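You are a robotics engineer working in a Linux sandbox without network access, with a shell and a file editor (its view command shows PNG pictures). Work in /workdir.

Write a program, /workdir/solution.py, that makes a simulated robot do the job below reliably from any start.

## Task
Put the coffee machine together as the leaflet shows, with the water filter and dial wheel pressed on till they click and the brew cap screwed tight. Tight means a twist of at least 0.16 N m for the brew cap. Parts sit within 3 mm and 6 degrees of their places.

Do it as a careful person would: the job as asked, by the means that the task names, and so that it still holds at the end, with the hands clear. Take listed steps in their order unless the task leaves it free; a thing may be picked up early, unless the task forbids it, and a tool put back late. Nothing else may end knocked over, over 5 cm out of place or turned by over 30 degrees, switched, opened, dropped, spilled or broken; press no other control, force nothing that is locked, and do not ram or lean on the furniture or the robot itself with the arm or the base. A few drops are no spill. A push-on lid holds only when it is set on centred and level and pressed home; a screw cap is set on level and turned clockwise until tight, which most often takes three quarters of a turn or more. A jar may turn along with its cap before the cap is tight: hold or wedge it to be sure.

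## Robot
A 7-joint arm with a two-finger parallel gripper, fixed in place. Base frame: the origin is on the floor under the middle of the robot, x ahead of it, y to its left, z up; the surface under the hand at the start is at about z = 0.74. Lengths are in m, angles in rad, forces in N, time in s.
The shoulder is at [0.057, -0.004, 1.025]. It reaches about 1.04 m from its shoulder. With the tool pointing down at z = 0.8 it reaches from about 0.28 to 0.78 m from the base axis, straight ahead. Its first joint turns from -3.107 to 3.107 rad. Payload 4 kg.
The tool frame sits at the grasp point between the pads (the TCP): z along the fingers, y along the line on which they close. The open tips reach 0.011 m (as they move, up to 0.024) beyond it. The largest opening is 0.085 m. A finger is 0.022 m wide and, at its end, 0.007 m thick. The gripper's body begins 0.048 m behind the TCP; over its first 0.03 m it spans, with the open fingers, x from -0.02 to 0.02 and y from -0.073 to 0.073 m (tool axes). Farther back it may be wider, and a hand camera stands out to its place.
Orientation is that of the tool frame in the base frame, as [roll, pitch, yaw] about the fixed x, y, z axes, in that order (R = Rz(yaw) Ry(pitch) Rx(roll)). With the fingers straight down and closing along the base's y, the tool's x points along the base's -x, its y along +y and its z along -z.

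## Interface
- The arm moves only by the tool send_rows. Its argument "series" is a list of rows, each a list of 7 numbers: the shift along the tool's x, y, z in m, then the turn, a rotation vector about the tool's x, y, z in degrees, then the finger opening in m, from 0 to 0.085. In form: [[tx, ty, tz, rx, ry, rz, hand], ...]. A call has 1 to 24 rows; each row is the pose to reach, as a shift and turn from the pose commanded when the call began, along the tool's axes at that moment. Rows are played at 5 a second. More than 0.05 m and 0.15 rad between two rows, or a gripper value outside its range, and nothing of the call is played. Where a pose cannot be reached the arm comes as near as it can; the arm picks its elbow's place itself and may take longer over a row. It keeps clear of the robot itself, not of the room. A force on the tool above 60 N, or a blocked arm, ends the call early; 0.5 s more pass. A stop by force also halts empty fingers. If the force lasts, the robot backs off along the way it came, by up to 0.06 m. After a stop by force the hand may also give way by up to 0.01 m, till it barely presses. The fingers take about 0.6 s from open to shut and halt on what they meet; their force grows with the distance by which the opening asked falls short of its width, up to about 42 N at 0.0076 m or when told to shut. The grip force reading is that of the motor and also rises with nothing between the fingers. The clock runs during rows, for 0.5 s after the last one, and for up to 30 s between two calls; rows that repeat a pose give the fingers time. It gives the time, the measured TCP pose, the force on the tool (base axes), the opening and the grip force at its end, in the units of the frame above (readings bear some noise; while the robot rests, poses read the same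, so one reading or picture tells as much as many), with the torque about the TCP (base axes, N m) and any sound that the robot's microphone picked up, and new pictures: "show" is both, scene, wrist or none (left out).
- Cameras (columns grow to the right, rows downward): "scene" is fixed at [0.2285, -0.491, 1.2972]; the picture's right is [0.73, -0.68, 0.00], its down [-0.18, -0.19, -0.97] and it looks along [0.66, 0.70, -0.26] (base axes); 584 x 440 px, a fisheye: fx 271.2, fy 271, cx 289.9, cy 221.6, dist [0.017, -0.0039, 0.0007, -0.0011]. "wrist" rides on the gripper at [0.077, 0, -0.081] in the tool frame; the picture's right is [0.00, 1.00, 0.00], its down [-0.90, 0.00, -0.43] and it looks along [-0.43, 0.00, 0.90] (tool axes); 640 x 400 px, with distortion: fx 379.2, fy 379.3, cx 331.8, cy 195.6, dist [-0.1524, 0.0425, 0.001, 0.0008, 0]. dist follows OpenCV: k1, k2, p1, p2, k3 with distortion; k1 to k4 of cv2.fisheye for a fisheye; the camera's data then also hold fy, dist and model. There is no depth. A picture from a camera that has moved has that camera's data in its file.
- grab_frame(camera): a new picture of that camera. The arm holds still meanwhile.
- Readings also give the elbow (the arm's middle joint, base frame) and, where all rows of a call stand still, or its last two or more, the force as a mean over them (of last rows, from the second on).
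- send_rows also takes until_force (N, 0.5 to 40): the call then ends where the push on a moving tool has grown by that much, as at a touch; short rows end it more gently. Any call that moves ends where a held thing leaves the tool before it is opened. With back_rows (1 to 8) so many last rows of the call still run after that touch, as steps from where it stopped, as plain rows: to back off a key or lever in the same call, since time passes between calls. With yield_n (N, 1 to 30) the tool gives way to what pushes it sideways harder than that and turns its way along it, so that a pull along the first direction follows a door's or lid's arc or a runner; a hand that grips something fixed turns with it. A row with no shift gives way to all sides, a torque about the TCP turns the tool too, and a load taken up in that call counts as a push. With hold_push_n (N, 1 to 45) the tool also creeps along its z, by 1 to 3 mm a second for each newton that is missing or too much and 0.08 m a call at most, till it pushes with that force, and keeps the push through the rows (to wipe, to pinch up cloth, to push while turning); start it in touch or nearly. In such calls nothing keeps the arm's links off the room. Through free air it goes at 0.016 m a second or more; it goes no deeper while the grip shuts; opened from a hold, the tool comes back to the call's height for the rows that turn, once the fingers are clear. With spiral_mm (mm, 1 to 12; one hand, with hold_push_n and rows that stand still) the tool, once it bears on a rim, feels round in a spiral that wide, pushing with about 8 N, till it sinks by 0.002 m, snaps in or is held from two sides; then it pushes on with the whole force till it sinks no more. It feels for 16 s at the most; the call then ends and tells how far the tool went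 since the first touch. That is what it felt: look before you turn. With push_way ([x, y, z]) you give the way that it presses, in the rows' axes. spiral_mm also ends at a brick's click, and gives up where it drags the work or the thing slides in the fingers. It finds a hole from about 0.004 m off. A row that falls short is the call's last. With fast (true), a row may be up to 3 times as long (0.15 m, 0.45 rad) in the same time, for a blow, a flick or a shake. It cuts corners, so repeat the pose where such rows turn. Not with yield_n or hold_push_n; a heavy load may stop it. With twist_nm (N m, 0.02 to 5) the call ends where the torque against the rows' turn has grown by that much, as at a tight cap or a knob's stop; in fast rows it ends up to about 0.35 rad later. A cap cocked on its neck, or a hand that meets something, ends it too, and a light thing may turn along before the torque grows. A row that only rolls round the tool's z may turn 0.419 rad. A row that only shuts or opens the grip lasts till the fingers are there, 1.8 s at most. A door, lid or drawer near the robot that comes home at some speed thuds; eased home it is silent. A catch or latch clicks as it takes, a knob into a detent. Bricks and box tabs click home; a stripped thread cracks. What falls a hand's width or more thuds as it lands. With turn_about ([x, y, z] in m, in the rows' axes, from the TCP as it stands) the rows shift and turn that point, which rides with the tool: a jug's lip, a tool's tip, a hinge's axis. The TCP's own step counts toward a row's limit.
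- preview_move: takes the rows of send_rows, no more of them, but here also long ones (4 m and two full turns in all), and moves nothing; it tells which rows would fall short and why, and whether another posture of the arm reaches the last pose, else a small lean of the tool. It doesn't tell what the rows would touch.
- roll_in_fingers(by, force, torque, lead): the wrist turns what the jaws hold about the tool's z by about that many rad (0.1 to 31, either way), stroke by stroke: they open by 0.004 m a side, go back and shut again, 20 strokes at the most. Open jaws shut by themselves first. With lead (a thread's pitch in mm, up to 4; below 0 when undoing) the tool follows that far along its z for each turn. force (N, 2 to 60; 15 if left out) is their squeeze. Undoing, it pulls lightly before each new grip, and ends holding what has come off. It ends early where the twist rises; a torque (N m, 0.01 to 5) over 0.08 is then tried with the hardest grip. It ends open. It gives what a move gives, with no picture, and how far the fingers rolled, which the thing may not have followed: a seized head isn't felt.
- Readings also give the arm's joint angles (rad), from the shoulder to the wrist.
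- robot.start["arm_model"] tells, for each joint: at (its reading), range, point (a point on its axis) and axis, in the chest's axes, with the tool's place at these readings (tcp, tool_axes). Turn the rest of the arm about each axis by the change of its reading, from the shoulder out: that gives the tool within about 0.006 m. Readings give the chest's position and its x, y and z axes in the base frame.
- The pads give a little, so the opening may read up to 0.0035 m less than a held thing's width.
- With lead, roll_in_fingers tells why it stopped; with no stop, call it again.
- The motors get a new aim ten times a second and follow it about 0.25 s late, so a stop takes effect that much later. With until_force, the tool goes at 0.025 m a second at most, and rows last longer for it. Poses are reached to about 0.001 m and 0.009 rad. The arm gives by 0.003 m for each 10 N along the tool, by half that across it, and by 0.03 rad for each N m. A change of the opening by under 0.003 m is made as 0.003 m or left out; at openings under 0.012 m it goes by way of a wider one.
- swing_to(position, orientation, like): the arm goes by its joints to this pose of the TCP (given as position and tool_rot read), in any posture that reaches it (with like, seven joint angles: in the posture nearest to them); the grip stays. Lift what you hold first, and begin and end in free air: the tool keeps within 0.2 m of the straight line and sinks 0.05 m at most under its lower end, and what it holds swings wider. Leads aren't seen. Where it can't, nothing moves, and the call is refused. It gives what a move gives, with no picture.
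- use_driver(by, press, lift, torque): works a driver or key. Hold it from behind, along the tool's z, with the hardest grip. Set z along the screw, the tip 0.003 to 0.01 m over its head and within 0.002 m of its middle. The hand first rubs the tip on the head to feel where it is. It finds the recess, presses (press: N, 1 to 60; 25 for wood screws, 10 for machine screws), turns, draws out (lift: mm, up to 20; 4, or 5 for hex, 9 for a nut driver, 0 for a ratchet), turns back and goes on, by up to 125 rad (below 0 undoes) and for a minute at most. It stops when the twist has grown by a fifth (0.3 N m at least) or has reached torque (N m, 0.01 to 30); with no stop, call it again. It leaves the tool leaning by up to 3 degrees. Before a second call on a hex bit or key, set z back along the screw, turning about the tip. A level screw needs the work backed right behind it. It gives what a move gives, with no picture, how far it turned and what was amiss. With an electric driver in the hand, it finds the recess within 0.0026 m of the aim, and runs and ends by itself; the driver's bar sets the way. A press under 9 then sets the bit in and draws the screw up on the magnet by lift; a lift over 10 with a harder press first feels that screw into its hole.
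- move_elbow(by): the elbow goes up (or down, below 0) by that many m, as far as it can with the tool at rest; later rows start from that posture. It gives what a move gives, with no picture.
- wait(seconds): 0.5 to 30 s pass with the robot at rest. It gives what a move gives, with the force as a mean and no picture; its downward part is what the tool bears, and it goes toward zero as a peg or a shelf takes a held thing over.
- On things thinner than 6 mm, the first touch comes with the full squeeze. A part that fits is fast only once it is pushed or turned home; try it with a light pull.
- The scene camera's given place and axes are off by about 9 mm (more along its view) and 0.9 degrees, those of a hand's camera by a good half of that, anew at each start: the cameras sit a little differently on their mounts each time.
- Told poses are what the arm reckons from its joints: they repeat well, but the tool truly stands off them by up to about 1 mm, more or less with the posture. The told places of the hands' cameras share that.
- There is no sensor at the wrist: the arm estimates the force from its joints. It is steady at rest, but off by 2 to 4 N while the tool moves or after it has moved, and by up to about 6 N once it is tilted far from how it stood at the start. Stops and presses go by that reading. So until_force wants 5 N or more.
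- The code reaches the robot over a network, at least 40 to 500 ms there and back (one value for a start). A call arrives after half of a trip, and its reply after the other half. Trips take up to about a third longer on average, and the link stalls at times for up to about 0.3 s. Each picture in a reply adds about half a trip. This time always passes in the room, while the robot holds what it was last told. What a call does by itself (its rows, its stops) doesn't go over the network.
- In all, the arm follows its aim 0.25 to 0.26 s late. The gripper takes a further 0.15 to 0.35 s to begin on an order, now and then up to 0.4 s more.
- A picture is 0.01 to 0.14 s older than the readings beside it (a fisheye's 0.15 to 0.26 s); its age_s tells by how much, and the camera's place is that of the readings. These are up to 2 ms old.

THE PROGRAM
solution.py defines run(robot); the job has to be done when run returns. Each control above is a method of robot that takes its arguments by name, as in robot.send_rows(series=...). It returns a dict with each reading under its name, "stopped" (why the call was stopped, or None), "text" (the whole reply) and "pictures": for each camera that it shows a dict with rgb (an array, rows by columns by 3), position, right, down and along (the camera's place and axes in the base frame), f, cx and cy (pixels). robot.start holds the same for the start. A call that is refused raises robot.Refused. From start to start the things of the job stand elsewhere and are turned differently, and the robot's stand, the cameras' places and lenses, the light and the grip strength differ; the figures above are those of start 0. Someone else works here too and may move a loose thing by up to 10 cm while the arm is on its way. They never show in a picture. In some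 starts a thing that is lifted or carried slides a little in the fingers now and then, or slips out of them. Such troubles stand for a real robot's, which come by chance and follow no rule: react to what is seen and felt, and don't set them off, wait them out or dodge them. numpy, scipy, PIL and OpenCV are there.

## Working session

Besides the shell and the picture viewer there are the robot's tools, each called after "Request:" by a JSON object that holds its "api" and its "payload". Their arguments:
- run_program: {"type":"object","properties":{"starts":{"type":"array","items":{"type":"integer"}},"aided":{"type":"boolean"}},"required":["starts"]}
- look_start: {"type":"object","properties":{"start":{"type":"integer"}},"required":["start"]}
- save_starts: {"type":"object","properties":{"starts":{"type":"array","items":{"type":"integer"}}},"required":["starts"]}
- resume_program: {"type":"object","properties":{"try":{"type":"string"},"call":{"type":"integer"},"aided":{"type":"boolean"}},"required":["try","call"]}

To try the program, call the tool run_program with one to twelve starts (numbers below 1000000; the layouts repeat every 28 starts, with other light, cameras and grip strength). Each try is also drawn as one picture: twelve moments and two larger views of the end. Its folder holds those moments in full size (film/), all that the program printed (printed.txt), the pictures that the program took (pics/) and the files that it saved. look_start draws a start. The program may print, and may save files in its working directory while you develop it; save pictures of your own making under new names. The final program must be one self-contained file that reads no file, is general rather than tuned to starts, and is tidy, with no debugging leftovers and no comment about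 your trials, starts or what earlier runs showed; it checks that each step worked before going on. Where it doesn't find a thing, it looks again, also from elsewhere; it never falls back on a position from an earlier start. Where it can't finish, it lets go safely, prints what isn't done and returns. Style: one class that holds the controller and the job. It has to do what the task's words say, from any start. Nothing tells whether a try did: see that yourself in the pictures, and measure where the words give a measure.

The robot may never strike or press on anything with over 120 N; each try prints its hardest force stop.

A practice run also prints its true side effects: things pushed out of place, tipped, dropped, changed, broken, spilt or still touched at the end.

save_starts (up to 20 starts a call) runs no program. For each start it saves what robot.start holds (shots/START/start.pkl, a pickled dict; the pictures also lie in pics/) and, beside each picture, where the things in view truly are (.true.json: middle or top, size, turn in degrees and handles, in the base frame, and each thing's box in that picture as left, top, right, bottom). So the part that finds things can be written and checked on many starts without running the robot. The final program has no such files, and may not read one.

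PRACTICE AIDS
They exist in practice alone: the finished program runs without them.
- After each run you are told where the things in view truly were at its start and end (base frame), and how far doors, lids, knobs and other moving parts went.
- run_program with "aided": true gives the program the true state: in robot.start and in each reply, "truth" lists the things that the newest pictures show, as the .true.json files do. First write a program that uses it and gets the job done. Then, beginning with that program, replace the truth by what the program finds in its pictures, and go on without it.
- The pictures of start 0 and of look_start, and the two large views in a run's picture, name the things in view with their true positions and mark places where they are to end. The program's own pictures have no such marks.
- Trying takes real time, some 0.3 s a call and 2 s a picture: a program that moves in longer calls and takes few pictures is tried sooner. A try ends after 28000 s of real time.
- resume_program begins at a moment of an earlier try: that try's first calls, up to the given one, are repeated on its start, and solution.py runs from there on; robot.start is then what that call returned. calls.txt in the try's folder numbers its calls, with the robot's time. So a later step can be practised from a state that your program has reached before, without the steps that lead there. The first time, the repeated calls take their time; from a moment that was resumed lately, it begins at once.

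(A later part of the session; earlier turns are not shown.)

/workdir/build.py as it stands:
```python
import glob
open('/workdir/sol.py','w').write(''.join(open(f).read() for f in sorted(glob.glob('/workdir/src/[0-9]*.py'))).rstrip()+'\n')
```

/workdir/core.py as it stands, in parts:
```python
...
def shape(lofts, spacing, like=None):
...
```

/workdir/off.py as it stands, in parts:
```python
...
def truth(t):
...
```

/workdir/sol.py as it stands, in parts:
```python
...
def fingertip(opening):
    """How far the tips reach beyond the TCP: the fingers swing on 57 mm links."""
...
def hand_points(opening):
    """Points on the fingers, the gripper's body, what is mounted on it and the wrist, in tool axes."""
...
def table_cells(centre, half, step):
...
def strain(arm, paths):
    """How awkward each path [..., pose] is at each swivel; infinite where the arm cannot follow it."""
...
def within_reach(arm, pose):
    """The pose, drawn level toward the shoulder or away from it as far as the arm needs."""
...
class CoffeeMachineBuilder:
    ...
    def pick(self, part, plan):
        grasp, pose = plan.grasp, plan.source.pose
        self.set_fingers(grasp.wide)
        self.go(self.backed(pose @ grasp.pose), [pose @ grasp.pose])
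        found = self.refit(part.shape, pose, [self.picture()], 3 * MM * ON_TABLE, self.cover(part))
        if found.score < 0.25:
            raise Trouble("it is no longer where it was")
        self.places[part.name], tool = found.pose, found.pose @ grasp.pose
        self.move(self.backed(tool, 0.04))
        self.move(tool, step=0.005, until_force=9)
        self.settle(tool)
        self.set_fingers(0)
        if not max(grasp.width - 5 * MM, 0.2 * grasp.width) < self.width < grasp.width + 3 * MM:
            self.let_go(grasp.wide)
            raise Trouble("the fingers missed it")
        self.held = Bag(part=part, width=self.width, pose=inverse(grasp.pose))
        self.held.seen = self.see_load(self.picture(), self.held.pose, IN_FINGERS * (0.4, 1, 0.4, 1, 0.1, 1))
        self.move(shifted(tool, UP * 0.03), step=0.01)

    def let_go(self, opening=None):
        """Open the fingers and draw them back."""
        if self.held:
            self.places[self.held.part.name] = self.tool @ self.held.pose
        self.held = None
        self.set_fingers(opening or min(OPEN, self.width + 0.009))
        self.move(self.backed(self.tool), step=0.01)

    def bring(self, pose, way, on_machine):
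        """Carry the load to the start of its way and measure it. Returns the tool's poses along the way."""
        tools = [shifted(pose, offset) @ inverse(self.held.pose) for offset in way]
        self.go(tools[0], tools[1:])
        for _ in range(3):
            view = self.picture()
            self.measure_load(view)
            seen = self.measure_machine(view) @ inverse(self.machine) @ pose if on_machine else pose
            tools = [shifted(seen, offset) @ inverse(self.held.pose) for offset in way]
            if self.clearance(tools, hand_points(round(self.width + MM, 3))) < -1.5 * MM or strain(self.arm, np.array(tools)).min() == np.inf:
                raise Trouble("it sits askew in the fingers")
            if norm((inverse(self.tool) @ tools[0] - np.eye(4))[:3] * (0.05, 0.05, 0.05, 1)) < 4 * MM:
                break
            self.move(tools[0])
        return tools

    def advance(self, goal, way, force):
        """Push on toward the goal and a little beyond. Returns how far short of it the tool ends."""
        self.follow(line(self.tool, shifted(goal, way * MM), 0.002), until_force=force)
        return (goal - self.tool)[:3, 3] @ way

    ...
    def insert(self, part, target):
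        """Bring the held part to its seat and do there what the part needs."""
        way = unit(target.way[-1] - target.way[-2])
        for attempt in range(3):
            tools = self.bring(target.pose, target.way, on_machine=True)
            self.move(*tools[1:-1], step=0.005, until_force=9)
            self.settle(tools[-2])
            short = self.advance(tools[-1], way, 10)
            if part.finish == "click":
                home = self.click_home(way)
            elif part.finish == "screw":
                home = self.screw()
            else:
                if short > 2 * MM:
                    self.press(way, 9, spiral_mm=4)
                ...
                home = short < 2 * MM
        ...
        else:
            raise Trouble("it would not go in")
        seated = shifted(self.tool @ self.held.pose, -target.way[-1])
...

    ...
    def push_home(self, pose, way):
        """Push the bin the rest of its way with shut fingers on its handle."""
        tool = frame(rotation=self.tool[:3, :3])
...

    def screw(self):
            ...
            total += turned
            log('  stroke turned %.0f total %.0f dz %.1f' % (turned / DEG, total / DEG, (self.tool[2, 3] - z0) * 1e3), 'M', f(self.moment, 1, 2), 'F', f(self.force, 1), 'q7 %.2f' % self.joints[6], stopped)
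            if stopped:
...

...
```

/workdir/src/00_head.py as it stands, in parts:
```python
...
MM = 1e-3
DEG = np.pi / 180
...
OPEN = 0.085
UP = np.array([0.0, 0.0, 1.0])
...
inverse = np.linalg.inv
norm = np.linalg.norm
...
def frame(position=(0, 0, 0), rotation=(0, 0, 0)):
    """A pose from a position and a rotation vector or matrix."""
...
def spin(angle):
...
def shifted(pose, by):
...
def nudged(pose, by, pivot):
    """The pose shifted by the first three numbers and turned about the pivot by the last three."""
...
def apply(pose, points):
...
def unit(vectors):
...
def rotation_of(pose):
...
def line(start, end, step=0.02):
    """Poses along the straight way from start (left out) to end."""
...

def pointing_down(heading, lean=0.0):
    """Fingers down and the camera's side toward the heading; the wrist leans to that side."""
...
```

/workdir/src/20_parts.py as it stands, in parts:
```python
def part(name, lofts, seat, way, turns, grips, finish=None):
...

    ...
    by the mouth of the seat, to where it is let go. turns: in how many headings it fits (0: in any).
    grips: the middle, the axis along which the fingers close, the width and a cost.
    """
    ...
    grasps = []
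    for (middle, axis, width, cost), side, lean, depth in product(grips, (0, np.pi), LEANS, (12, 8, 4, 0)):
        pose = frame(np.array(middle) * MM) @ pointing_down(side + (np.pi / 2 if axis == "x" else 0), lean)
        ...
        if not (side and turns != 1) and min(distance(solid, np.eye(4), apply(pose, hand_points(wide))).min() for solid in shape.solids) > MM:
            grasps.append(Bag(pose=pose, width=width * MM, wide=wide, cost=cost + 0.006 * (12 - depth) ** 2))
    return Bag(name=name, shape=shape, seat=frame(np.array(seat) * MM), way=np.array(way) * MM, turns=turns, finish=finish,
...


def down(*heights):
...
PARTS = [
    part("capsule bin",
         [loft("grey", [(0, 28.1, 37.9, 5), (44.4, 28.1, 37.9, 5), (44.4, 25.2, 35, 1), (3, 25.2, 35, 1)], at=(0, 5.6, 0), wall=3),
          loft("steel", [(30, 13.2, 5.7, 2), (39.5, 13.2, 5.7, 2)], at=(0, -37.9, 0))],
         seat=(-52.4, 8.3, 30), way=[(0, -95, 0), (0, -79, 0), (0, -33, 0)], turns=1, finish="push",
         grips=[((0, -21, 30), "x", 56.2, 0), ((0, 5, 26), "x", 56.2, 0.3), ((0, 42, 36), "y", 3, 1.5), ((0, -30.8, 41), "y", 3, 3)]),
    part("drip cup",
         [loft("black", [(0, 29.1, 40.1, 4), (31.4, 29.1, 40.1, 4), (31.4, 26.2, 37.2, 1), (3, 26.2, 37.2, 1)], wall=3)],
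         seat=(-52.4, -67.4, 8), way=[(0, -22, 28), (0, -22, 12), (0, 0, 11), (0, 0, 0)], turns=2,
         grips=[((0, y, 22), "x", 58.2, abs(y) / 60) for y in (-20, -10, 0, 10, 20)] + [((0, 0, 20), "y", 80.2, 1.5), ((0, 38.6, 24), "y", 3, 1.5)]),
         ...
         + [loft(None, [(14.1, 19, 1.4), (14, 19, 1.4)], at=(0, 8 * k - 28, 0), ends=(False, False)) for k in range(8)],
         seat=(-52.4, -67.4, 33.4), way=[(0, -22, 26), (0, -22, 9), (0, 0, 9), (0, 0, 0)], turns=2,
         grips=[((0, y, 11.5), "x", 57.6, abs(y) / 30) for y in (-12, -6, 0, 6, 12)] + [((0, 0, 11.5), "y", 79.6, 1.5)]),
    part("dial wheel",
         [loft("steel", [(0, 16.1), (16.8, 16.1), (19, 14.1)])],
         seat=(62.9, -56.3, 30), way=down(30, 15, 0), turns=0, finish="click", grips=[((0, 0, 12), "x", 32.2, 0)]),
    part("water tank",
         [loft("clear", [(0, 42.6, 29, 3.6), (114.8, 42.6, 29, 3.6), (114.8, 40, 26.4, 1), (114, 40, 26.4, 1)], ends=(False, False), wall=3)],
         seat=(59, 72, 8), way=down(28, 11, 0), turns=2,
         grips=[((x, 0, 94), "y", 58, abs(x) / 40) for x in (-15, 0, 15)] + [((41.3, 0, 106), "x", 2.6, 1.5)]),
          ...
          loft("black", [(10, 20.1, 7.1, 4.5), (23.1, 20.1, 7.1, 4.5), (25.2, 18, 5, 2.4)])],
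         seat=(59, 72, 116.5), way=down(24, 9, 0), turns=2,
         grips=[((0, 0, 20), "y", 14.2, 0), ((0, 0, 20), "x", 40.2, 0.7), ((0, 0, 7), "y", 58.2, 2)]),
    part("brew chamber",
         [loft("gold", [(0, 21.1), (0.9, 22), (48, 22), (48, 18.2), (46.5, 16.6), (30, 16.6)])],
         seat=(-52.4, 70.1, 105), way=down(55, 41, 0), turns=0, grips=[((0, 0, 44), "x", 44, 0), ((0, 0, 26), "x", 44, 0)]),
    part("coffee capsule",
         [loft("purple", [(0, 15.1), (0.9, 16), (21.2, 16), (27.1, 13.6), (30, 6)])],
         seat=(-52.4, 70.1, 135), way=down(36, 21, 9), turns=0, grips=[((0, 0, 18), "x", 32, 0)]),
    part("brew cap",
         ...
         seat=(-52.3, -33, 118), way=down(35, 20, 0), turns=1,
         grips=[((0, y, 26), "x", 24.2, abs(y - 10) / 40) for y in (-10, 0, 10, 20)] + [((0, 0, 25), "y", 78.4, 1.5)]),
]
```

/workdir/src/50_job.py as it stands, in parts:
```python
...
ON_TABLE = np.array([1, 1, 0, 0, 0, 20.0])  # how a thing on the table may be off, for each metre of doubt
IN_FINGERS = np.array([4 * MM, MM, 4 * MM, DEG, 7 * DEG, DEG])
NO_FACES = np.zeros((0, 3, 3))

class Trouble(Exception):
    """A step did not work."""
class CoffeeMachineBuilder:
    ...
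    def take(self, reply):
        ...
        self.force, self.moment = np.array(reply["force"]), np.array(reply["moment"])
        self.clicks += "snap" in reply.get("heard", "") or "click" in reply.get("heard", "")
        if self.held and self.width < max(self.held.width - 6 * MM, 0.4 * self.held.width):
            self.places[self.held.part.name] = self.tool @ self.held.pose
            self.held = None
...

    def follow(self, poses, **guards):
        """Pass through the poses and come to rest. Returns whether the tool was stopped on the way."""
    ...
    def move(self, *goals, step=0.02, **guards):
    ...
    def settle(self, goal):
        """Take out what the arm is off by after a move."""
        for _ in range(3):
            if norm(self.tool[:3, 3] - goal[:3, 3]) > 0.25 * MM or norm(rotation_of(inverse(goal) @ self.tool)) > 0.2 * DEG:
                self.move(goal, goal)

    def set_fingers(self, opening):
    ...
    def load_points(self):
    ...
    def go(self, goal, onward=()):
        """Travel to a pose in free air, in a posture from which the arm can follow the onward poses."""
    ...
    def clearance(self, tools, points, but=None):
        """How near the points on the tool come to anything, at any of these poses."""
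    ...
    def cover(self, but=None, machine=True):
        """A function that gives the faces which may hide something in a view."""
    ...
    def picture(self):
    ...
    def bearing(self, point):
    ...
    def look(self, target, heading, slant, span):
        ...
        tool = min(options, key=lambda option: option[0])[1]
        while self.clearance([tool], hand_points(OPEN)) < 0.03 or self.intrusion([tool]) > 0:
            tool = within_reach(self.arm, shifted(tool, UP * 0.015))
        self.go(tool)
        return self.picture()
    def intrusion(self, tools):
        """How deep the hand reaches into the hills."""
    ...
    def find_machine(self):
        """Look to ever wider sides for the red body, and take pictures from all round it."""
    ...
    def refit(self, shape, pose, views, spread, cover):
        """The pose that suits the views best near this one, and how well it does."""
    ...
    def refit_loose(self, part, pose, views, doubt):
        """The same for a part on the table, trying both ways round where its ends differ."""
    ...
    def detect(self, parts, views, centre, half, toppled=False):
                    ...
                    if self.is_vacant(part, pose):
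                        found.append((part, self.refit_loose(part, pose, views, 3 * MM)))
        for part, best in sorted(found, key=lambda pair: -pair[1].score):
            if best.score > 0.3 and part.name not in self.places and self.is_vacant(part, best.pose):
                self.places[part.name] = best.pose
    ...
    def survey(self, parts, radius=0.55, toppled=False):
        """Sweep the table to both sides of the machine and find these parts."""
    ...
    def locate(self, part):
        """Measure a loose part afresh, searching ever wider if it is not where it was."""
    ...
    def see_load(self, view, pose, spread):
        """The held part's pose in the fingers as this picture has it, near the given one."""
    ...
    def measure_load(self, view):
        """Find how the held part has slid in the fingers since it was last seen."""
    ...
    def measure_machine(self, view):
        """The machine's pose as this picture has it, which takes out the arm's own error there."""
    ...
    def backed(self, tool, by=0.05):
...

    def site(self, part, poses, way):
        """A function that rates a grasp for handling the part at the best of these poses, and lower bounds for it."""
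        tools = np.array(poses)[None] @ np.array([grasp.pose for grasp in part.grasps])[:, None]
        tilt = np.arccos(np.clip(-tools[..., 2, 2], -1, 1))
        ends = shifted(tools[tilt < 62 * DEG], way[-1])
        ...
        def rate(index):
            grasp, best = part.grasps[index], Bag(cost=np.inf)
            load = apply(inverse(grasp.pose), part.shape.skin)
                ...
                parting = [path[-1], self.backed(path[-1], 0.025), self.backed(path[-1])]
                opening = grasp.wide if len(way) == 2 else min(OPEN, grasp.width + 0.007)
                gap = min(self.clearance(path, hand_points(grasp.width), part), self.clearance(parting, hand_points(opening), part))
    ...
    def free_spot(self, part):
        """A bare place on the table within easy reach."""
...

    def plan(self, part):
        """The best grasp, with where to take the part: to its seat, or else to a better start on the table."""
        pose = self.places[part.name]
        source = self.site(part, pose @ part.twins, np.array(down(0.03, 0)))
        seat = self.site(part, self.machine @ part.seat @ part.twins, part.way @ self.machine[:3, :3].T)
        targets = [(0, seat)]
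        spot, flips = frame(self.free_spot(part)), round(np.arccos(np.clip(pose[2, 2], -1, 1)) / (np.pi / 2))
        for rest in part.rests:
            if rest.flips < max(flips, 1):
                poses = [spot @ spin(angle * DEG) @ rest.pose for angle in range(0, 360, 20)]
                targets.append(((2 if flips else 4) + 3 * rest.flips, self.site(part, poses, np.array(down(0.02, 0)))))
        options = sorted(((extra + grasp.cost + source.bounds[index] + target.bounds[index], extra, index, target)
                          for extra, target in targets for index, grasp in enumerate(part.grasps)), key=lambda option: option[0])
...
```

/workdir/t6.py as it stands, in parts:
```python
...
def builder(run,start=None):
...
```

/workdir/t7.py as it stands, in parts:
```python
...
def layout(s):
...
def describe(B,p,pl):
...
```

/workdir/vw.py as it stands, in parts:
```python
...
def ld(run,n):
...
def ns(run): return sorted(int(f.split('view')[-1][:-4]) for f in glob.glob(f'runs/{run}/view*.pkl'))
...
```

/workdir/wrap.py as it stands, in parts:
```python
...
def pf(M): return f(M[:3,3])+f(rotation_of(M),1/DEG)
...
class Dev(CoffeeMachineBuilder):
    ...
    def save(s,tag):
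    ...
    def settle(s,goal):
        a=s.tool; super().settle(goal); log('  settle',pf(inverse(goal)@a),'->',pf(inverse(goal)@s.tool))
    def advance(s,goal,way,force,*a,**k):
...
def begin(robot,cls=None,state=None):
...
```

```bash
cd /workdir && grep settle runs/010_start3/log.txt | cut -c14-120 | head -14; grep -A12 -E '^#(132) ' runs/010_start3/replies.txt | grep -vE '^(chest|elbow|joint|t:)' | cut -c1-320; echo --- 4; grep -vE 'settle|STATE|machine seen|letgo|picked' runs/010_start4/log.txt | cut -c1-135 | head -70
```

```text
settle [-0.9 0.0 -0.1][-0.1 -0.4 0.1] -> [0.3 -0.1 0.1][-0.2 -0.0 -0.2]
settle [-0.1 0.4 0.2][-0.2 -0.0 -0.1] -> [0.5 -0.4 -0.3][-0.2 -0.0 -0.1]
settle [-0.1 0.2 -0.0][0.1 0.1 -0.2] -> [-0.1 0.2 -0.0][0.1 0.1 -0.2]
settle [0.0 -0.2 0.4][0.0 0.0 -0.2] -> [-0.0 0.1 0.4][0.0 0.0 -0.1]
settle [0.3 0.2 -0.1][0.4 0.1 -0.3] -> [0.4 0.2 -0.2][-0.0 -0.2 0.1]
settle [-0.4 0.4 1.1][-0.1 0.2 0.1] -> [0.1 -0.4 -0.2][-0.1 0.2 0.1]
settle [-0.3 -0.2 -0.1][0.1 0.2 -0.3] -> [0.0 0.4 -0.1][0.0 0.2 -0.3]
settle [-0.2 0.9 0.2][0.1 -0.4 -0.1] -> [0.1 -0.2 0.3][0.1 -0.1 0.0]
settle [-0.3 -0.2 -0.3][0.0 0.1 -0.2] -> [-0.3 0.1 0.1][0.0 0.1 -0.2]
settle [0.4 0.7 -0.5][0.0 -0.0 -0.1] -> [-0.1 -0.5 0.7][0.0 -0.0 -0.1]
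settle [-0.3 -0.4 0.5][-0.0 0.1 -0.2] -> [-0.0 0.2 -0.5][0.4 -0.1 0.1]
settle [0.7 -0.4 -0.1][-0.2 0.1 0.0] -> [-0.5 0.0 -0.3][-0.0 0.1 0.0]
settle [0.0 -0.5 0.1][0.4 0.2 0.0] -> [0.7 0.8 0.1][-0.1 -0.0 0.0]
settle [-0.5 0.1 -0.1][0.1 0.1 -0.3] -> [0.3 0.2 -0.0][0.4 -0.4 -0.3]
#132 send_rows {'series': '3 rows last [0.0, 0.0, 0.0, 0.0, 0.0, 0.0, 0.0]'}
position: [-0.0005, 0.6495, 0.7785]
tool_rot: [3.141, -0.003, 0.979]
force: [-1.2, -2.7, 2.8]
mean force: [-0.46, -0.73, 1.52]
moment: [0.28, 0.03, -0.07]
width: 0.0
grasp_force: 31.2
--- 4
  18    39 machine [428.1 418.3 740.0][0.0 0.0 45.5] err [0.2 0.1 0.0][0.0 0.0 0.5] mount [-2.0 1.6 -1.8][-0.1 -0.0 0.4]
  35    79 survey () {} missing []
  43   105 located capsule bin [139 412 740] err[0.1 0.2 0.2] yaw0.1 tilt0
  43   105 plan w56 lean10 at[-0 -19 18] g0.0 s0.1 t0.5 1s
  46   109 REFUSED swing_to it found no way there; nothing moved {'position': [0.108, 0.409, 0.965], 'like': [1.584, 0.313, -0.0, 1.774
  61   143   load moved [0.0 0.0 0.0] [0.0 -0.0 0.0] px1.4 e0.21 c0.93 n176 err[0.3 0.2 -0.4] yaw-0.6 tilt1
  66   152   > send_rows stopped=stopped in row 8: the force on the tool changed by as much a {} F [1.7, -0.1, 0.3]
  66   152   advance short 41.0 off [29.2 -28.9 0.1] F [1.7 -0.1 0.3]
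  67   159   > send_rows stopped=stopped in row 8: it sank and bears again, or is held from t {'the tool went since the first touch': [
  68   161   press 9 {'spiral_mm': 4} moved [-36.5 34.5 -1.4] F [0.5 1.4 0.8] clicks 0
  75   176   > send_rows stopped=stopped in row 5: the force on the tool changed by as much a {} F [1.6, 0.3, 0.1]
  75   176   advance short 6.0 off [4.8 -3.7 0.6] F [1.6 0.3 0.1]
  78   178   check capsule bin [0.1 0.5 1.1][0.0 0.1 -0.1] e0.60 c0.93 n27 True TRUE c[-52 8 50] exp[-52 8 52] ft[28 73] yaw0 tilt0
  87   195 located drip cup [289 658 740] err[-0.2 0.1 -0.3] yaw0.2 tilt0
  87   195 plan w58 lean10 at[0 9 18] g0.6 s0.1 t0.5 2s
 104   233   load moved [0.0 0.0 0.0] [-0.0 -0.0 0.0] px0.4 e0.53 c0.90 n214 err[-0.2 0.1 -0.1] yaw-0.6 tilt0
 109   243   advance short -0.9 off [-0.4 -0.2 -0.9] F [1.2 2.4 0.8]
 112   247   check drip cup [-0.2 -1.3 -0.4][0.1 -0.2 -0.0] e0.60 c0.92 n407 True TRUE c[-52 -69 23] exp[-52 -67 24] ft[7 39] yaw-179 t
 119   259 located drip grid [95 758 740] err[0.2 0.2 0.0] yaw-0.5 tilt0
 119   259 plan w80 lean-10 at[0 0 12] g2.4 s0.4 t0.3 STAGE 1s
 134   288   load moved [0.0 0.0 0.0] [0.0 0.0 0.0] px0.2 e0.72 c0.79 n787 err[-0.6 -0.5 0.3] yaw-0.2 tilt0
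 136   293   > send_rows stopped=stopped in row 5: the force on the tool changed by as much a {} F [1.0, 1.0, 0.8]
 136   293   advance short 1.0 off [-0.1 0.1 1.0] F [1.0 1.0 0.8]
 147   312 located drip grid [170 425 741] err[0.3 0.4 1.0] yaw-0.2 tilt0
 147   312 plan w58 lean-0 at[0 0 11] g0.9 s0.1 t0.6 2s
 160   341 !! TROUBLE the fingers missed it in pick < pick < fit_part
 183   394 located drip grid [205 430 740] err[-0.0 -0.2 0.0] yaw-0.2 tilt0
 183   394 plan w58 lean10 at[0 12 12] g1.3 s0.3 t1.1 2s
 200   431   load moved [0.0 0.0 0.0] [-0.0 -0.0 0.0] px0.3 e0.64 c0.63 n784 err[-0.4 -0.0 -0.1] yaw0.3 tilt0
 205   441   advance short -0.7 off [0.1 0.5 -0.7] F [1.1 1.8 1.2]
 208   445   check drip grid [0.2 -1.1 0.4][0.5 0.6 0.3] e0.94 c0.55 n824 True TRUE c[-52 -69 40] exp[-52 -67 40] ft[33 47] yaw-180 til
 217   460 located dial wheel [674 119 740] err[0.6 0.4 0.5] tilt0
 217   460 plan w32 lean-0 at[0 -0 8] g0.4 s0.3 t0.3 4s
 234   509   load moved [0.0 0.0 0.0] [0.0 -0.0 -0.0] px0.3 e0.47 c0.64 n74 err[-0.6 -0.4 0.1] tilt0
 239   519   advance short 1.6 off [0.3 0.8 1.6] F [-0.3 0.0 4.5]
 241   523   press 12 {} moved [-0.1 0.2 -0.1] F [-0.4 -0.5 8.5] clicks 0
 243   526   press 16 {} moved [0.0 0.0 0.0] F [-1.0 0.0 9.9] clicks 0
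 244   529   > send_rows stopped=None {'heard': 'snap'} F [-4.0, -3.4, 18.9]
 245   530   press 20 {} moved [-0.5 0.0 -1.0] F [-2.6 -1.9 11.7] clicks 1
 248   535   check dial wheel [0.1 -0.1 1.0][0.1 -0.9 -0.0] e0.68 c0.72 n133 True TRUE c[63 -56 40] exp[63 -56 40] ft[30 49] yaw121 til
 256   563 located water tank [725 426 740] err[0.1 0.3 0.4] yaw-0.1 tilt0
 256   563 plan w3 lean-20 at[41 4 95] g1.5 s0.2 t0.3 0s
 271   592   load moved [0.0 0.0 0.0] [0.0 0.0 0.0] px0.5 e0.39 c0.48 n353 err[-2.0 1.1 0.3] yaw-0.5 tilt0
 276   602   advance short -0.5 off [-0.7 0.7 -0.5] F [-0.9 2.0 2.0]
 279   606   check water tank [-1.3 0.8 -0.2][0.7 -0.2 -0.4] e0.76 c0.64 n335 True TRUE c[59 71 64] exp[59 72 65] ft[7 122] yaw-180 til
 288   628 located water filter [675 217 758] err[0.6 0.2 0.0] tilt90
 288   628 plan w36 lean-45 at[0 3 33] g0.4 s1.6 t1.2 STAGE 3s
 305   670   load moved [0.0 0.0 0.0] [0.0 0.0 0.0] px0.8 e0.32 c0.54 n165 err[0.3 0.9 4.1] tilt0
 307   674   > send_rows stopped=stopped in row 4: the force on the tool changed by as much a {} F [0.9, 1.5, 1.7]
 307   674   advance short 4.1 off [0.4 0.3 4.1] F [0.9 1.5 1.7]
 317   698 located water filter [621 140 744] err[-0.0 0.1 4.4] tilt0
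 317   698 plan w14 lean-0 at[0 -0 82] g0.1 s0.0 t0.3 1s
 332   731   load moved [0.0 0.0 0.0] [0.0 -0.0 -0.0] px0.1 e0.71 c0.88 n149 err[-2.3 2.2 2.9] tilt0
 337   744   advance short 4.8 off [-0.3 1.0 4.8] F [-0.2 -0.4 7.5]
 339   748   press 12 {} moved [0.3 0.2 -0.1] F [-0.1 0.4 8.3] clicks 1
 341   752   press 16 {} moved [0.5 0.8 0.0] F [-0.6 -0.5 10.9] clicks 1
 342   754   > send_rows stopped=None {'heard': 'snap'} F [-2.0, -3.2, 20.2]
 343   756   press 20 {} moved [-0.3 -0.3 -1.0] F [-0.8 -1.0 13.3] clicks 2
 346   760   check water filter [0.6 -1.0 0.9][-0.7 -0.2 -0.0] e0.50 c0.86 n236 True TRUE c[59 71 61] exp[59 72 60] ft[11 110] yaw-73 t
 355   780 located tank lid [454 188 740] err[-0.3 0.5 0.6] yaw0.5 tilt0
 355   780 plan w14 lean-0 at[0 -0 12] g0.1 s0.1 t0.2 0s
 370   807   load moved [0.0 0.0 0.0] [0.0 0.0 0.0] px0.1 e0.49 c0.95 n135 err[0.5 0.4 -0.4] yaw-0.2 tilt1
 375   816   advance short -0.2 off [0.3 0.2 -0.2] F [1.2 1.3 1.8]
 378   820   check tank lid [-0.2 -0.3 -0.1][0.2 0.2 -0.3] e0.77 c0.98 n244 True TRUE c[58 72 128] exp[59 72 129] ft[116 141] yaw0 tilt
 387   836 located brew chamber [192 537 740] err[0.5 0.3 0.0] tilt0
 387   836 plan w44 lean-0 at[0 0 44] g0.9 s0.0 t0.5 14s
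 404   883   load moved [0.0 0.0 0.0] [0.0 -0.0 -0.0] px0.1 e0.63 c0.48 n237 err[0.3 0.2 -0.8] tilt0
 409   895   > send_rows stopped=stopped in row 22: the force on the tool changed by as much  {} F [1.4, 0.2, 1.7]
 409   895   advance short 5.9 off [0.0 -0.2 5.9] F [1.4 0.2 1.7]
 410   913   > send_rows stopped=None {'the tool went since the first touch': [0.0014, -0.0011, 0.0001]} F [-3.8, 7.7, 5.2]
```

```bash
cd /workdir && python3 -c "
from vw import *
for r in ['010_start4']:
    print([(n,ld(r,n).who) for n in ns(r) if 280<n<345])
"; python3 vw.py 010_start4 2 1 o 293 300 305 327; python3 - <<'EOF'
from vw import *
EOF
```

```text
[(284, 'look'), (288, 'look'), (293, 'pick'), (300, 'pick'), (305, 'bring'), (314, 'look'), (317, 'look'), (321, 'pick'), (327, 'pick'), (332, 'bring')]
```

View /workdir/a.png

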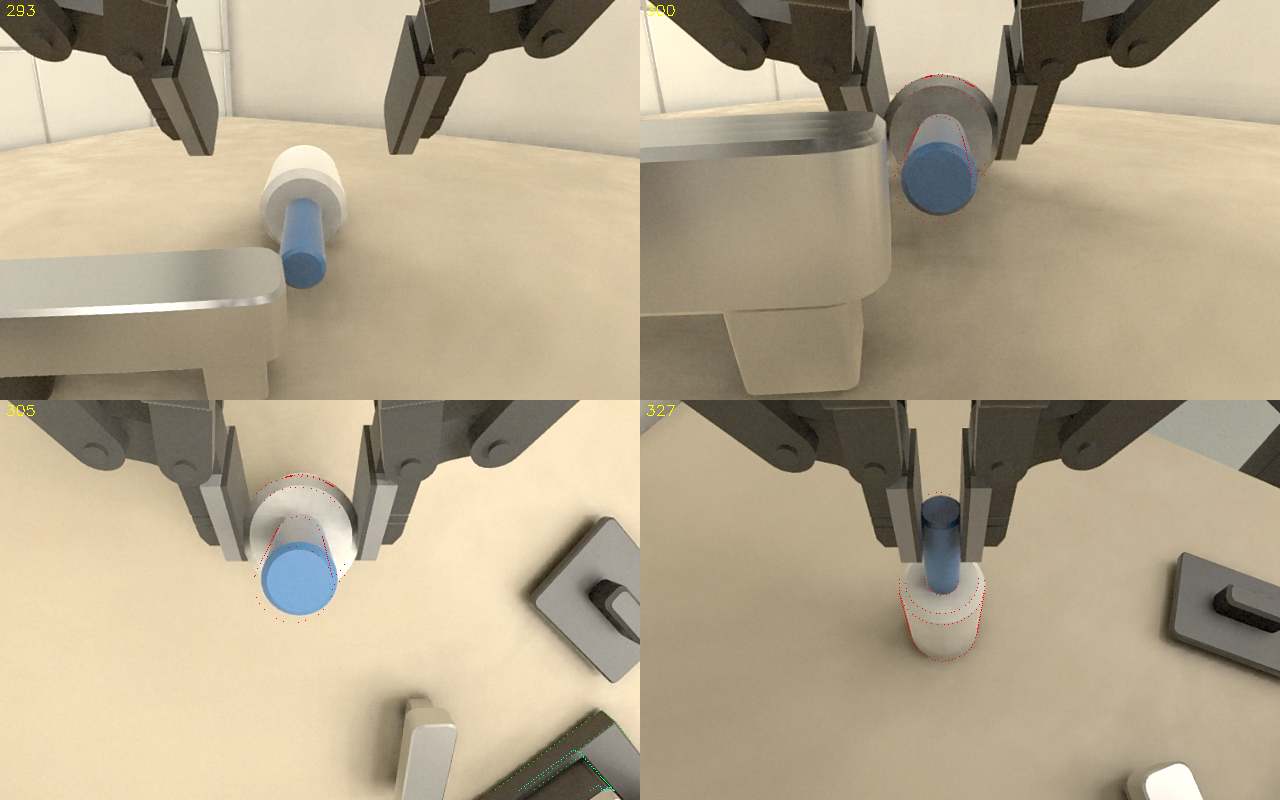

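```bash
cd /workdir && python3 - <<'EOF'
def sub(f,a,b):
    s=open(f).read(); assert s.count(a)==1,(f,a,s.count(a)); open(f,'w').write(s.replace(a,b))
F='src/20_parts.py'
sub(F,'seat=(-52.4, 8.3, 30), way=[(0, -95, 0), (0, -79, 0), (0, -33, 0)]','seat=(-52.4, 8.6, 28), way=[(0, -97, 0.8), (0, -80, 0.8), (0, -34, 0.8)]')
sub(F,'((0, -21, 30), "x", 56.2, 0)','((0, -25, 30), "x", 56.2, 0)')
sub(F,'seat=(-52.4, -67.4, 8)','seat=(-52.4, -67.4, 7.2)')
sub(F,'seat=(-52.4, -67.4, 33.4), way=[(0, -22, 26), (0, -22, 9), (0, 0, 9), (0, 0, 0)]','seat=(-52.4, -67.4, 33), way=[(0, -22, 26), (0, -22, 9), (0, 0, 9), (0, 0, 1.5)]')
sub(F,'grips=[((0, y, 11.5), "x", 57.6, abs(y) / 30) for y in (-12, -6, 0, 6, 12)] + [((0, 0, 11.5), "y", 79.6, 1.5)]','grips=[((0, y, 6.5), "x", 57.8, abs(y) / 30) for y in (-12, -6, 0, 6, 12)] + [((0, 0, 6.5), "y", 79.8, 1.5)]')
sub(F,'seat=(59, 72, 8)','seat=(59, 72, 7.2)')
sub(F,'seat=(59, 72, 116.5)','seat=(59, 72, 116)')
sub(F,'seat=(-52.4, 70.1, 105), way=down(55, 41, 0)','seat=(-52.4, 70.1, 110.5), way=down(50, 35, 0)')
sub(F,'((0, 0, 44), "x", 44, 0), ((0, 0, 26), "x", 44, 0)','((0, 0, 38), "x", 44, 0), ((0, 0, 26), "x", 44, 0)')
sub(F,'seat=(-52.4, 70.1, 135), way=down(36, 21, 9)','seat=(-52.4, 70.1, 140.5), way=down(36, 21, 7)')
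sub(F,'((0, 0, 18), "x", 32, 0)','((0, 0, 14), "x", 32, 0)')
sub(F,'(12, 8, 4, 0)):','(12, 8, 4, 0)):')
sub(F,'cost=cost + 0.006 * (12 - depth) ** 2','cost=cost + 0.004 * (12 - depth) ** 2')
sub(F,'grips: the middle, the axis along which the fingers close, the width and a cost.','grips: a point that the tips must reach, the axis along which they close, the width and a cost.')

F='src/50_job.py'
sub(F,'''        for _ in range(3):
            if norm(self.tool[:3, 3] - goal[:3, 3]) > 0.25 * MM or norm(rotation_of(inverse(goal) @ self.tool)) > 0.2 * DEG:
''','''        for _ in range(3):
            if norm((self.tool - goal)[:3, 3]) > 0.55 * MM or norm(rotation_of(inverse(goal) @ self.tool)) > 0.4 * DEG:
''')
sub(F,'''        self.clicks += "snap" in reply.get("heard", "") or "click" in reply.get("heard", "")
        if self.held and self.width < max(self.held.width - 6 * MM, 0.4 * self.held.width):
''','''        self.clicks += any(sound in reply.get("heard", "") for sound in ("snap", "click"))
        if self.held and ("left the tool" in str(reply["stopped"]) or self.width < max(self.held.width - 6 * MM, 0.4 * self.held.width)):
''')
sub(F,'''                        found.append((part, self.refit_loose(part, pose, views, 3 * MM)))
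        for part, best in sorted(found, key=lambda pair: -pair[1].score):
''','''                        found.append((part, self.refit_loose(part, pose, views, 3 * MM), 1 if rest.usual else 0.85))
        for part, best, _ in sorted(found, key=lambda entry: -entry[1].score * entry[2]):
''')
sub(F,'''    def site(self, part, poses, way):
        """A function that rates a grasp for handling the part at the best of these poses, and lower bounds for it."""
        tools = np.array(poses)[None] @ np.array([grasp.pose for grasp in part.grasps])[:, None]
''','''    def site(self, part, grasps, poses, way, wide=False):
        """A function that rates a grasp for handling the part at the best of these poses, and lower bounds for it."""
        tools = np.array(poses)[None] @ np.array([grasp.pose for grasp in grasps])[:, None]
''')
sub(F,'grasp, best = part.grasps[index], Bag(cost=np.inf)','grasp, best = grasps[index], Bag(cost=np.inf)')
sub(F,'opening = grasp.wide if len(way) == 2 else','opening = grasp.wide if wide else')
sub(F,'''        source = self.site(part, pose @ part.twins, np.array(down(0.03, 0)))
        seat = self.site(part, self.machine @ part.seat @ part.twins, part.way @ self.machine[:3, :3].T)
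        targets = [(0, seat)]
        spot, flips = frame(self.free_spot(part)), round(np.arccos(np.clip(pose[2, 2], -1, 1)) / (np.pi / 2))
        for rest in part.rests:
            if rest.flips < max(flips, 1):
                poses = [spot @ spin(angle * DEG) @ rest.pose for angle in range(0, 360, 20)]
                targets.append(((2 if flips else 4) + 3 * rest.flips, self.site(part, poses, np.array(down(0.02, 0)))))
''','''        source = self.site(part, part.grasps, pose @ part.twins, np.array(down(0.03, 0)), wide=True)
        seat = self.site(part, part.grasps, self.machine @ part.seat @ part.twins, part.way @ self.machine[:3, :3].T)
        flips, spot = flips_of(pose), self.free_spot(part)
        targets = [(0, seat)] + [((2 if flips else 4) + 3 * rest.flips + 5 * (0 < flips == rest.flips), self.stage(part, part.grasps, rest, spot))
                                 for rest in part.rests if rest.flips <= flips]
''')
sub(F,'''    def plan(self, part):
''','''    def stage(self, part, grasps, rest, spot):
        """A site on the table. A part that is laid down there has its top turned no farther from the arm than its foot."""
        poses = [frame(spot) @ spin(angle * DEG) @ rest.pose @ twin
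                 for angle in range(0, 360, 20) for twin in (part.twins[::3] if rest.flips == 1 else part.twins[:1])]
        poses = [pose for pose in poses if pose[:2, 2] @ unit((spot - self.arm.shoulder)[:2]) < 0.2]
        return self.site(part, grasps, poses, np.array(down(0.02, 0)), wide=True)

    def plan(self, part):
''')
sub(F,'''        while self.clearance([tool], hand_points(OPEN)) < 0.03 or self.intrusion([tool]) > 0:
            tool = within_reach(self.arm, shifted(tool, UP * 0.015))
''','''        for _ in range(20):
            if self.clearance([tool], np.concatenate([hand_points(OPEN), self.load_points()])) < 0.03 or self.intrusion([tool]) > 0:
                tool = within_reach(self.arm, shifted(tool, UP * 0.015))
''')
sub('src/00_head.py','''def pointing_down(''','''def flips_of(pose):
    """Quarter turns between upright and this pose."""
    return round(np.arccos(np.clip(pose[2, 2], -1, 1)) / (np.pi / 2))


def pointing_down(''')
sub('wrap.py',"log('  settle',pf(inverse(goal)@a),'->',pf(inverse(goal)@s.tool))","pass")
EOF
cat > src/60_handle.py <<'EOF'
    # ------------------------------------------------------------ handling

    def pick(self, part, plan):
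        grasp, pose = plan.grasp, plan.source.pose
        self.set_fingers(grasp.wide)
        self.go(self.backed(pose @ grasp.pose), [pose @ grasp.pose])
        found = self.refit(part.shape, pose, [self.picture()], 1.2 * MM * ON_TABLE, self.cover(part))
        if found.score < 0.25:
            raise Trouble("it is no longer where it was")
        self.places[part.name], tool = found.pose, found.pose @ grasp.pose
        self.move(self.backed(tool, 0.04))
        self.move(tool, step=0.005, until_force=9)
        self.settle(tool)
        tool = self.tool
        self.set_fingers(0)
        if not max(grasp.width - 5 * MM, 0.2 * grasp.width) < self.width < grasp.width + 3 * MM:
            self.let_go(grasp.wide)
            raise Trouble("the fingers missed it")
        pose = inverse(grasp.pose)
        pose[[0, 2], 3] = (inverse(tool) @ found.pose)[[0, 2], 3]
        self.held = Bag(part=part, width=self.width, pose=pose)
        self.held.seen = self.see_load(self.picture(), pose, IN_FINGERS * (0.4, 1, 0.4, 1, 0.1, 1))
        self.move(shifted(tool, UP * 0.03), step=0.01)

    def let_go(self, opening=None):
        """Open the fingers and draw them back."""
        if self.held:
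            self.places[self.held.part.name] = self.tool @ self.held.pose
        self.held = None
        self.set_fingers(opening or min(OPEN, self.width + 0.009))
        self.move(self.backed(self.tool), step=0.01)

    def bring(self, pose, way, on_machine):
        """Carry the load to the start of its way and measure it there. Returns where it is to go, as seen from there."""
        tools = [shifted(pose, offset) @ inverse(self.held.pose) for offset in way]
        self.go(tools[0], tools[1:])
        for _ in range(3):
            view = self.picture()
            self.measure_load(view)
            seen = self.measure_machine(view) @ inverse(self.machine) @ pose if on_machine else pose
            tools = [shifted(seen, offset) @ inverse(self.held.pose) for offset in way]
            if self.clearance(tools, hand_points(round(self.width + MM, 3))) < -2.5 * MM or strain(self.arm, np.array(tools)).min() == np.inf:
                raise Trouble("it sits askew in the fingers")
            if norm((inverse(self.tool) @ tools[0] - np.eye(4))[:3] * (0.05, 0.05, 0.05, 1)) < 4 * MM:
                break
            self.move(tools[0])
        return seen, tools

    def advance(self, goal, way, force):
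        """Push on toward the goal and a little beyond. Returns how far short of it the tool ends."""
        self.follow(line(self.tool, shifted(goal, way * MM), 0.002), until_force=force)
        return (goal - self.tool)[:3, 3] @ way

    def press(self, way, force, **more):
        """Bear along this way with that force for a moment, then take the strain out of the arm."""
        self.follow([self.tool] * 7, hold_push_n=force, push_way=(way @ self.tool[:3, :3]).tolist(), **more)
        self.follow([shifted(self.tool, -way * GIVE * (force - 3))])

    def set_aside(self, target):
        part = self.held.part
        _, tools = self.bring(target.pose, target.way, on_machine=False)
        self.move(shifted(tools[-1], UP * 0.008), step=0.005, until_force=9)
        self.advance(shifted(tools[-1], -UP * MM), -UP, 6)
        self.let_go()
        self.places[part.name] = target.pose

    def insert(self, part, target):
        """Bring the held part to its seat and do there what the part needs."""
        way = unit(target.way[-1] - target.way[-2])
        for _ in range(3):
            seat, tools = self.bring(target.pose, target.way, on_machine=True)
            self.move(*tools[1:-1], step=0.005, until_force=9)
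            self.settle(tools[-2])
            allowed = {"click": 4, "screw": 10, "push": 10}.get(part.finish, 2.2) * MM
            if self.advance(tools[-1], way, 10) > allowed:
                self.press(way, 9, spiral_mm=4)
            if (tools[-1] - self.tool)[:3, 3] @ way < allowed:
                break
            self.move(*tools[-2::-1], step=0.005)
        else:
            raise Trouble("it would not go in")
        if part.finish == "screw":
            self.screw()
        clicked = part.finish == "click" and self.click_home(26)
        self.let_go()
        if part.finish == "push":
            self.push_home(seat, way)
        elif part.finish == "click" and not clicked:
            self.press_top(part, seat)

    def click_home(self, most):
        """Press ever harder until it clicks."""
        before = self.clicks
        for force in range(18, most + 1, 4):
            self.press(-UP, force)
            if self.clicks > before:
                return True
        return False

    def press_top(self, part, seat):
        """Press a part home with shut fingers on its top."""
        tool = frame(rotation=self.tool[:3, :3])
        touch = shifted(tool, seat[:3, 3] + UP * 2 * part.middle[2] - tool[:3, 2] * fingertip(0))
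        self.move(shifted(touch, UP * 0.03))
        self.set_fingers(0)
        self.move(shifted(touch, UP * 0.014))
        self.advance(touch, -UP, 8)
        clicked = self.click_home(38)
        self.move(shifted(touch, UP * 0.04))
        if not clicked:
            raise Trouble("it did not click")

    def push_home(self, pose, way):
        """Push the bin the rest of its way with shut fingers on its handle."""
        tool = frame(rotation=self.tool[:3, :3])
        tip = tool[:3, 2] * fingertip(0)
        touch = shifted(tool, apply(pose, np.array([0, -43.6, 31]) * MM) - tip - way * 0.011 * abs(tool[2, 2]))
        ready = shifted(touch, -way * 0.052)
        self.move(self.backed(ready))
        self.set_fingers(0)
        self.move(ready)
        self.follow(line(self.tool, shifted(touch, -way * 0.006), 0.004), until_force=12)
        self.advance(shifted(touch, way * MM), way, 8)
        self.move(shifted(touch, -way * 0.015), self.backed(shifted(touch, -way * 0.015)), step=0.01)

    def stroke(self, pivot, step):
        """Poses that turn the tool about an upright axis, step by step, as far as the arm allows."""
        poses = np.array([nudged(self.tool, np.array([0, 0, 0, 0, 0, step * k]), pivot) for k in range(24)])
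        return poses[:sum(strain(self.arm, poses[:count]).min() < 2 for count in range(1, 25))]

    def screw(self):
        import wrap
        log, f = wrap.log, wrap.f
        held = self.held
        pivot = (self.tool @ held.pose)[:3, 3]
        z0, total = self.tool[2, 3], 0
        log('  cap starts at', f((inverse(self.machine) @ self.tool @ held.pose)[:3, 3]))
        for _ in range(14):
            start = self.tool
            poses = self.stroke(pivot, -0.07)
            stopped = len(poses) > 1 and self.follow(poses, hold_push_n=6, push_way=(-UP @ self.tool[:3, :3]).tolist(), twist_nm=0.3)
            turned = -rotation_of(self.tool @ inverse(start))[2]
            total += turned
            log('  stroke turned %.0f total %.0f dz %.1f' % (turned / DEG, total / DEG, (self.tool[2, 3] - z0) * 1e3), 'M', f(self.moment, 1, 2), 'F', f(self.force, 1), 'q7 %.2f' % self.joints[6], stopped)
            if stopped:
                self.follow([self.tool] * 3)
                log('  rest M', f(self.moment, 1, 2))
                self.held = None
                self.set_fingers(held.width + 0.012)
                log('  open M', f(self.moment, 1, 2))
                self.places[held.part.name] = self.tool @ held.pose
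                return
            self.held = None
            self.follow([shifted(self.tool, UP * MM)])
            self.set_fingers(held.width + 0.012)
            log('  open M', f(self.moment, 1, 2))
            self.move(*self.stroke(pivot, 0.07)[1:])
            self.set_fingers(0)
            self.held = held

    def check(self, part):
        """Whether the part is seen at its seat."""
        self.set_fingers(OPEN)
        view = self.picture()
        machine = self.measure_machine(view)
        found = self.refit(part.shape, machine @ part.seat, [view], np.array([1.5, 1.5, 2.5, 30, 30, 30]) * MM, self.cover(part))
        found.off = inverse(machine @ part.seat) @ found.pose
        found.home = True
        return found

    def put_down(self):
        """Set the load on the table in the way that the hand manages best."""
        part = self.held.part
        grasp = Bag(pose=inverse(self.held.pose), width=round(self.width, 3), wide=min(OPEN, round(self.width + 0.01, 3)))
        spot = self.free_spot(part)
        targets = [(self.stage(part, [grasp], rest, spot).rate(0), rest.flips) for rest in part.rests]
        target = min(targets, key=lambda pair: pair[0].cost + 3 * pair[1])[0]
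        if target.cost == np.inf:
            raise Trouble("there is no room to put it down")
        self.set_aside(target)

    def fit_part(self, part):
        """Take a part to its seat. After any trouble, get the hand free and begin with that part again."""
        for _ in range(8):
            try:
                if self.held:
                    self.put_down()
                self.set_fingers(OPEN)
                self.locate(part)
                plan = self.plan(part)
                self.pick(part, plan)
                if not plan.direct:
                    self.set_aside(plan.target)
                    continue
                self.insert(part, plan.target)
                if self.check(part).home:
                    self.seated.append(part)
                    return True
            except Trouble as trouble:
                print(f"{part.name}: {trouble}")
        return False

    def build(self):
        self.find_machine()
        self.survey(PARTS)
        for part in PARTS:
            if not self.fit_part(part):
                break


def run(robot):
    CoffeeMachineBuilder(robot).build()
EOF
python3 - <<'EOF'
s=open('/workdir/src/50_job.py').read()
s=s.replace('NO_FACES = np','GIVE = 0.0003  # of the arm along the tool, for each newton\nNO_FACES = np')
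open('/workdir/src/50_job.py','w').write(s)
EOF
cat > solution.py <<'EOF'
import sys
sys.path.insert(0,'/workdir')
def run(robot):
    import wrap
    B=wrap.begin(robot)
    B.build()
    B.save('end')
EOF
python3 build.py; (OMP_NUM_THREADS=1 timeout 400 python3 - <<'EOF'
from t7 import *
for s in (1,11,12,18,0):
    T=layout(s); B=builder('start%d'%s); B.machine=truth(T['coffee machine'])
    cells=table_cells(B.arm.shoulder+(.3,0,0),1,.005); a=B.bearing(B.machine[:3,3]); a=0 if a<.45 else np.pi/4
    d=cells@np.array([np.cos(a),np.sin(a),0]); e=cells@np.array([-np.sin(a),np.cos(a),0])
    B.ground=Bag(cells=cells,inside=np.float32(np.minimum(np.minimum(d-.28,.75-d),.55-abs(e))),hill=np.zeros(cells.shape[:2],np.float32))
    B.places={p.name:truth(T[p.name]) for p in PARTS if p.name in T}; t0=time.time(); o=[]
    for p in PARTS:
        if p.name not in B.places: B.places[p.name]=np.eye(4); B.places[p.name]=frame(B.free_spot(p)); o.append('fill '+p.name)
        for k in range(4):
            if s and p.name not in ('water filter','coffee capsule'): break
            try: pl=B.plan(p)
            except Trouble as ex: o.append('%s FAIL'%p.name); break
            o.append(describe(B,p,pl))
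            if pl.direct: break
            B.places[p.name]=pl.target.pose
        B.seated.append(p)
    print(s,'%.0fs'%(time.time()-t0),'\n   '.join(o),flush=True)
EOF
)
```

```text
1 15s filter  w36 l90 at[ 0 -4 36] g0.3 s0.1 t0.1 STAGE
   filter  w14 l45 at[ 0 -3 87] g0.3 s1.6 t1.2 STAGE
   filter  w14 l-0 at[ 0  0 82] g0.1 s0.0 t0.2
   fill coffee capsule
   capsule w32 l-0 at[ 0  0 14] g0.6 s0.1 t1.2
11 11s filter  w36 l-90 at[ 0  4 36] g0.3 s0.1 t0.1 STAGE
   filter  w14 l45 at[ 0 -3 87] g0.3 s1.6 t1.2 STAGE
   filter  w14 l-0 at[ 0  0 82] g0.1 s0.0 t0.2
   capsule w32 l10 at[ 0  0 14] g0.6 s0.9 t2.0
12 15s fill capsule bin
   filter  w36 l90 at[ 0 -4 36] g0.3 s0.1 t0.1 STAGE
   filter  w36 l60 at[ 0  0 36] g0.6 s1.2 t3.9 STAGE
   filter  w14 l-0 at[ 0  0 82] g0.1 s0.0 t0.2
   capsule w32 l-0 at[ 0  0 14] g0.6 s0.1 t1.2
18 8s filter  w36 l-60 at[ 0  0 36] g0.6 s1.6 t2.1 STAGE
   filter  w14 l-0 at[ 0  0 82] g0.1 s0.0 t0.2
   coffee capsule FAIL
0 55s bin     w56 l-0 at[  0 -25  22] g0.1 s0.0 t1.3
   cup     w58 l-0 at[ 0 20 22] g0.9 s0.0 t1.5
   grid    w58 l-0 at[0 0 6] g0.6 s0.5 t2.1
   wheel   w32 l-0 at[ 0  0 12] g0.6 s0.1 t0.1
   tank    w58 l-0 at[ 0  0 82] g0.0 s0.0 t0.1
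   filter  w36 l-45 at[ 0  3 33] g0.3 s1.6 t1.2 STAGE
   filter  w14 l-0 at[ 0  0 82] g0.1 s0.0 t0.2
   lid     w14 l-0 at[ 0  0 12] g0.1 s0.1 t0.2
   chamber w44 l-0 at[ 0  0 38] g0.6 s0.0 t0.6
   capsule w32 l-0 at[ 0  0 14] g0.6 s0.5 t1.2
   cap     w59 l-0 at[ 0  0 18] g0.0 s0.0 t0.4
   spout   w24 l-0 at[ 0 10 26] g0.6 s0.0 t0.3
```

```bash
cd /workdir && sed -i 's/grips=\[((0, 0, 12), "x", 32.2, 0)\]/grips=[((0, 0, 8), "x", 32.2, 0)]/; s/grips=\[((0, y, 26), "x", 24.2/grips=[((0, y, 23), "x", 24.2/; s/\[((0, 0, 25), "y", 78.4, 1.5)\]/[((0, 0, 23), "y", 78.4, 1.5)]/; s/((0, 0, 20), "y", 14.2, 0), ((0, 0, 20), "x", 40.2, 0.7), ((0, 0, 7), "y", 58.2, 2)/((0, 0, 16), "y", 14.2, 0), ((0, 0, 16), "x", 40.2, 0.7), ((0, 0, 6.5), "y", 58.2, 2)/' src/20_parts.py; python3 build.py; OMP_NUM_THREADS=1 python3 - <<'EOF'
from t7 import *
T=layout(18); M=truth(T['coffee machine']); print(M[:3,3],T['coffee machine']['yaw'])
for n,t in T.items(): print(n,(apply(inverse(M),np.array(t['centre']))*1e3).round(),norm(np.array(t['centre'][:2])-(.057,0)).round(2))
EOF
```

```text
[0.411 0.37  0.74 ] -45.0
coffee machine [-0.  0. 71.] 0.51
capsule bin [-213. -199.   22.] 0.39
drip cup [-441.  -70.   16.] 0.63
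drip grid [-275.  -88.    7.] 0.51
water tank [360. 185.  57.] 0.78
tank lid [239. -71.  12.] 0.5
brew chamber [-280.  122.   24.] 0.7
coffee capsule [-26. 155.  15.] 0.67
coffee spout [120. 250.  16.] 0.77
water filter [429.   3.  18.] 0.66
brew cap [ -93. -185.   26.] 0.34
dial wheel [343.  78.   9.] 0.68
```

```bash
cd /workdir && ls runs/010_start3/film | head -30 | tr '\n' ' '; python3 -c "
import cv2; print(cv2.imread('runs/010_start3/film.png').shape)"; cat h1.py | head -40
```

```text
00_0s.png 01_28s.png 02_65s.png 03_97s.png 04_125s.png 05_176s.png 06_225s.png 07_322s.png 08_399s.png 09_496s.png 10_693s.png 11_761s.png (1000, 1280, 3)
from view import *
Ts=[];S=[]
for k in range(28):
    d=pickle.load(open(f'shots/{k}/start.pkl','rb')); M=T(Rot.from_euler('xyz',d['tool_rot']).as_matrix(),d['position']); e=(np.linalg.inv(M)@[*d['pictures']['scene']['position'],1])[:3]
    if k in (1,0,17,27,10,8,14,20,9,21,23,24,25,3,16): S.append(dict(tag='hand',tool=M,pic=d['pictures']['scene'],width=k,e=e))
def inside(s):
    uv=fproj(s['pic'],s['tool'][:3,3]-s['tool'][:3,2]*.1); return 20<uv[0]<560 and 30<uv[1]<400

def fproj(pic,P):
    q=(P-pic['position'])@np.column_stack([pic['right'],pic['down'],pic['along']]); r=np.hypot(q[...,0],q[...,1]); th=np.arctan2(r,q[...,2]); k=pic['dist']
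    td=th*(1+k[0]*th**2+k[1]*th**4+k[2]*th**6+k[3]*th**8)
    return np.stack([pic['f']*td*q[...,0]/r+pic['cx'],pic['fy']*td*q[...,1]/r+pic['cy']],-1)
for s in [s for s in S if inside(s)][:8]:
    if s['tag']!='hand': continue
    M=s['tool']; side=abs(s['e'][1])>abs(s['e'][0]); sc=2
    U,W=np.meshgrid(np.arange(-130,130,1/sc),np.arange(-240,40,1/sc)); Z=0*U
    P=np.stack((U,Z,W) if side else (Z,U,W),-1)/1000@M[:3,:3].T+M[:3,3]
    im=cv2.remap(tone(s['pic']['rgb'][...,::-1],.5),fproj(s['pic'],P).astype(np.float32),None,cv2.INTER_CUBIC); o=im.copy()
    for a in range(-240,200,20):
        x=(a+130)*sc;y=(a+240)*sc; cv2.line(o,(x,0),(x,999),(0,255,0)); cv2.line(o,(0,y),(999,y),(0,255,0))
    im=cv2.addWeighted(im,.8,o,.2,0)
    for a in range(-240,200,20): cv2.putText(im,str(a),((a+130)*sc-8,12),0,.35,(255,0,0)); cv2.putText(im,str(a),(0,(a+240)*sc+4),0,.35,(255,0,0))
    Ts.append(im); print(s['width'],(np.linalg.inv(M)@[*s['pic']['position'],1]).round(3))
Ts=[cv2.resize(t,None,fx=.85,fy=.85) for t in Ts]; mont(Ts,4,'a.png')
```

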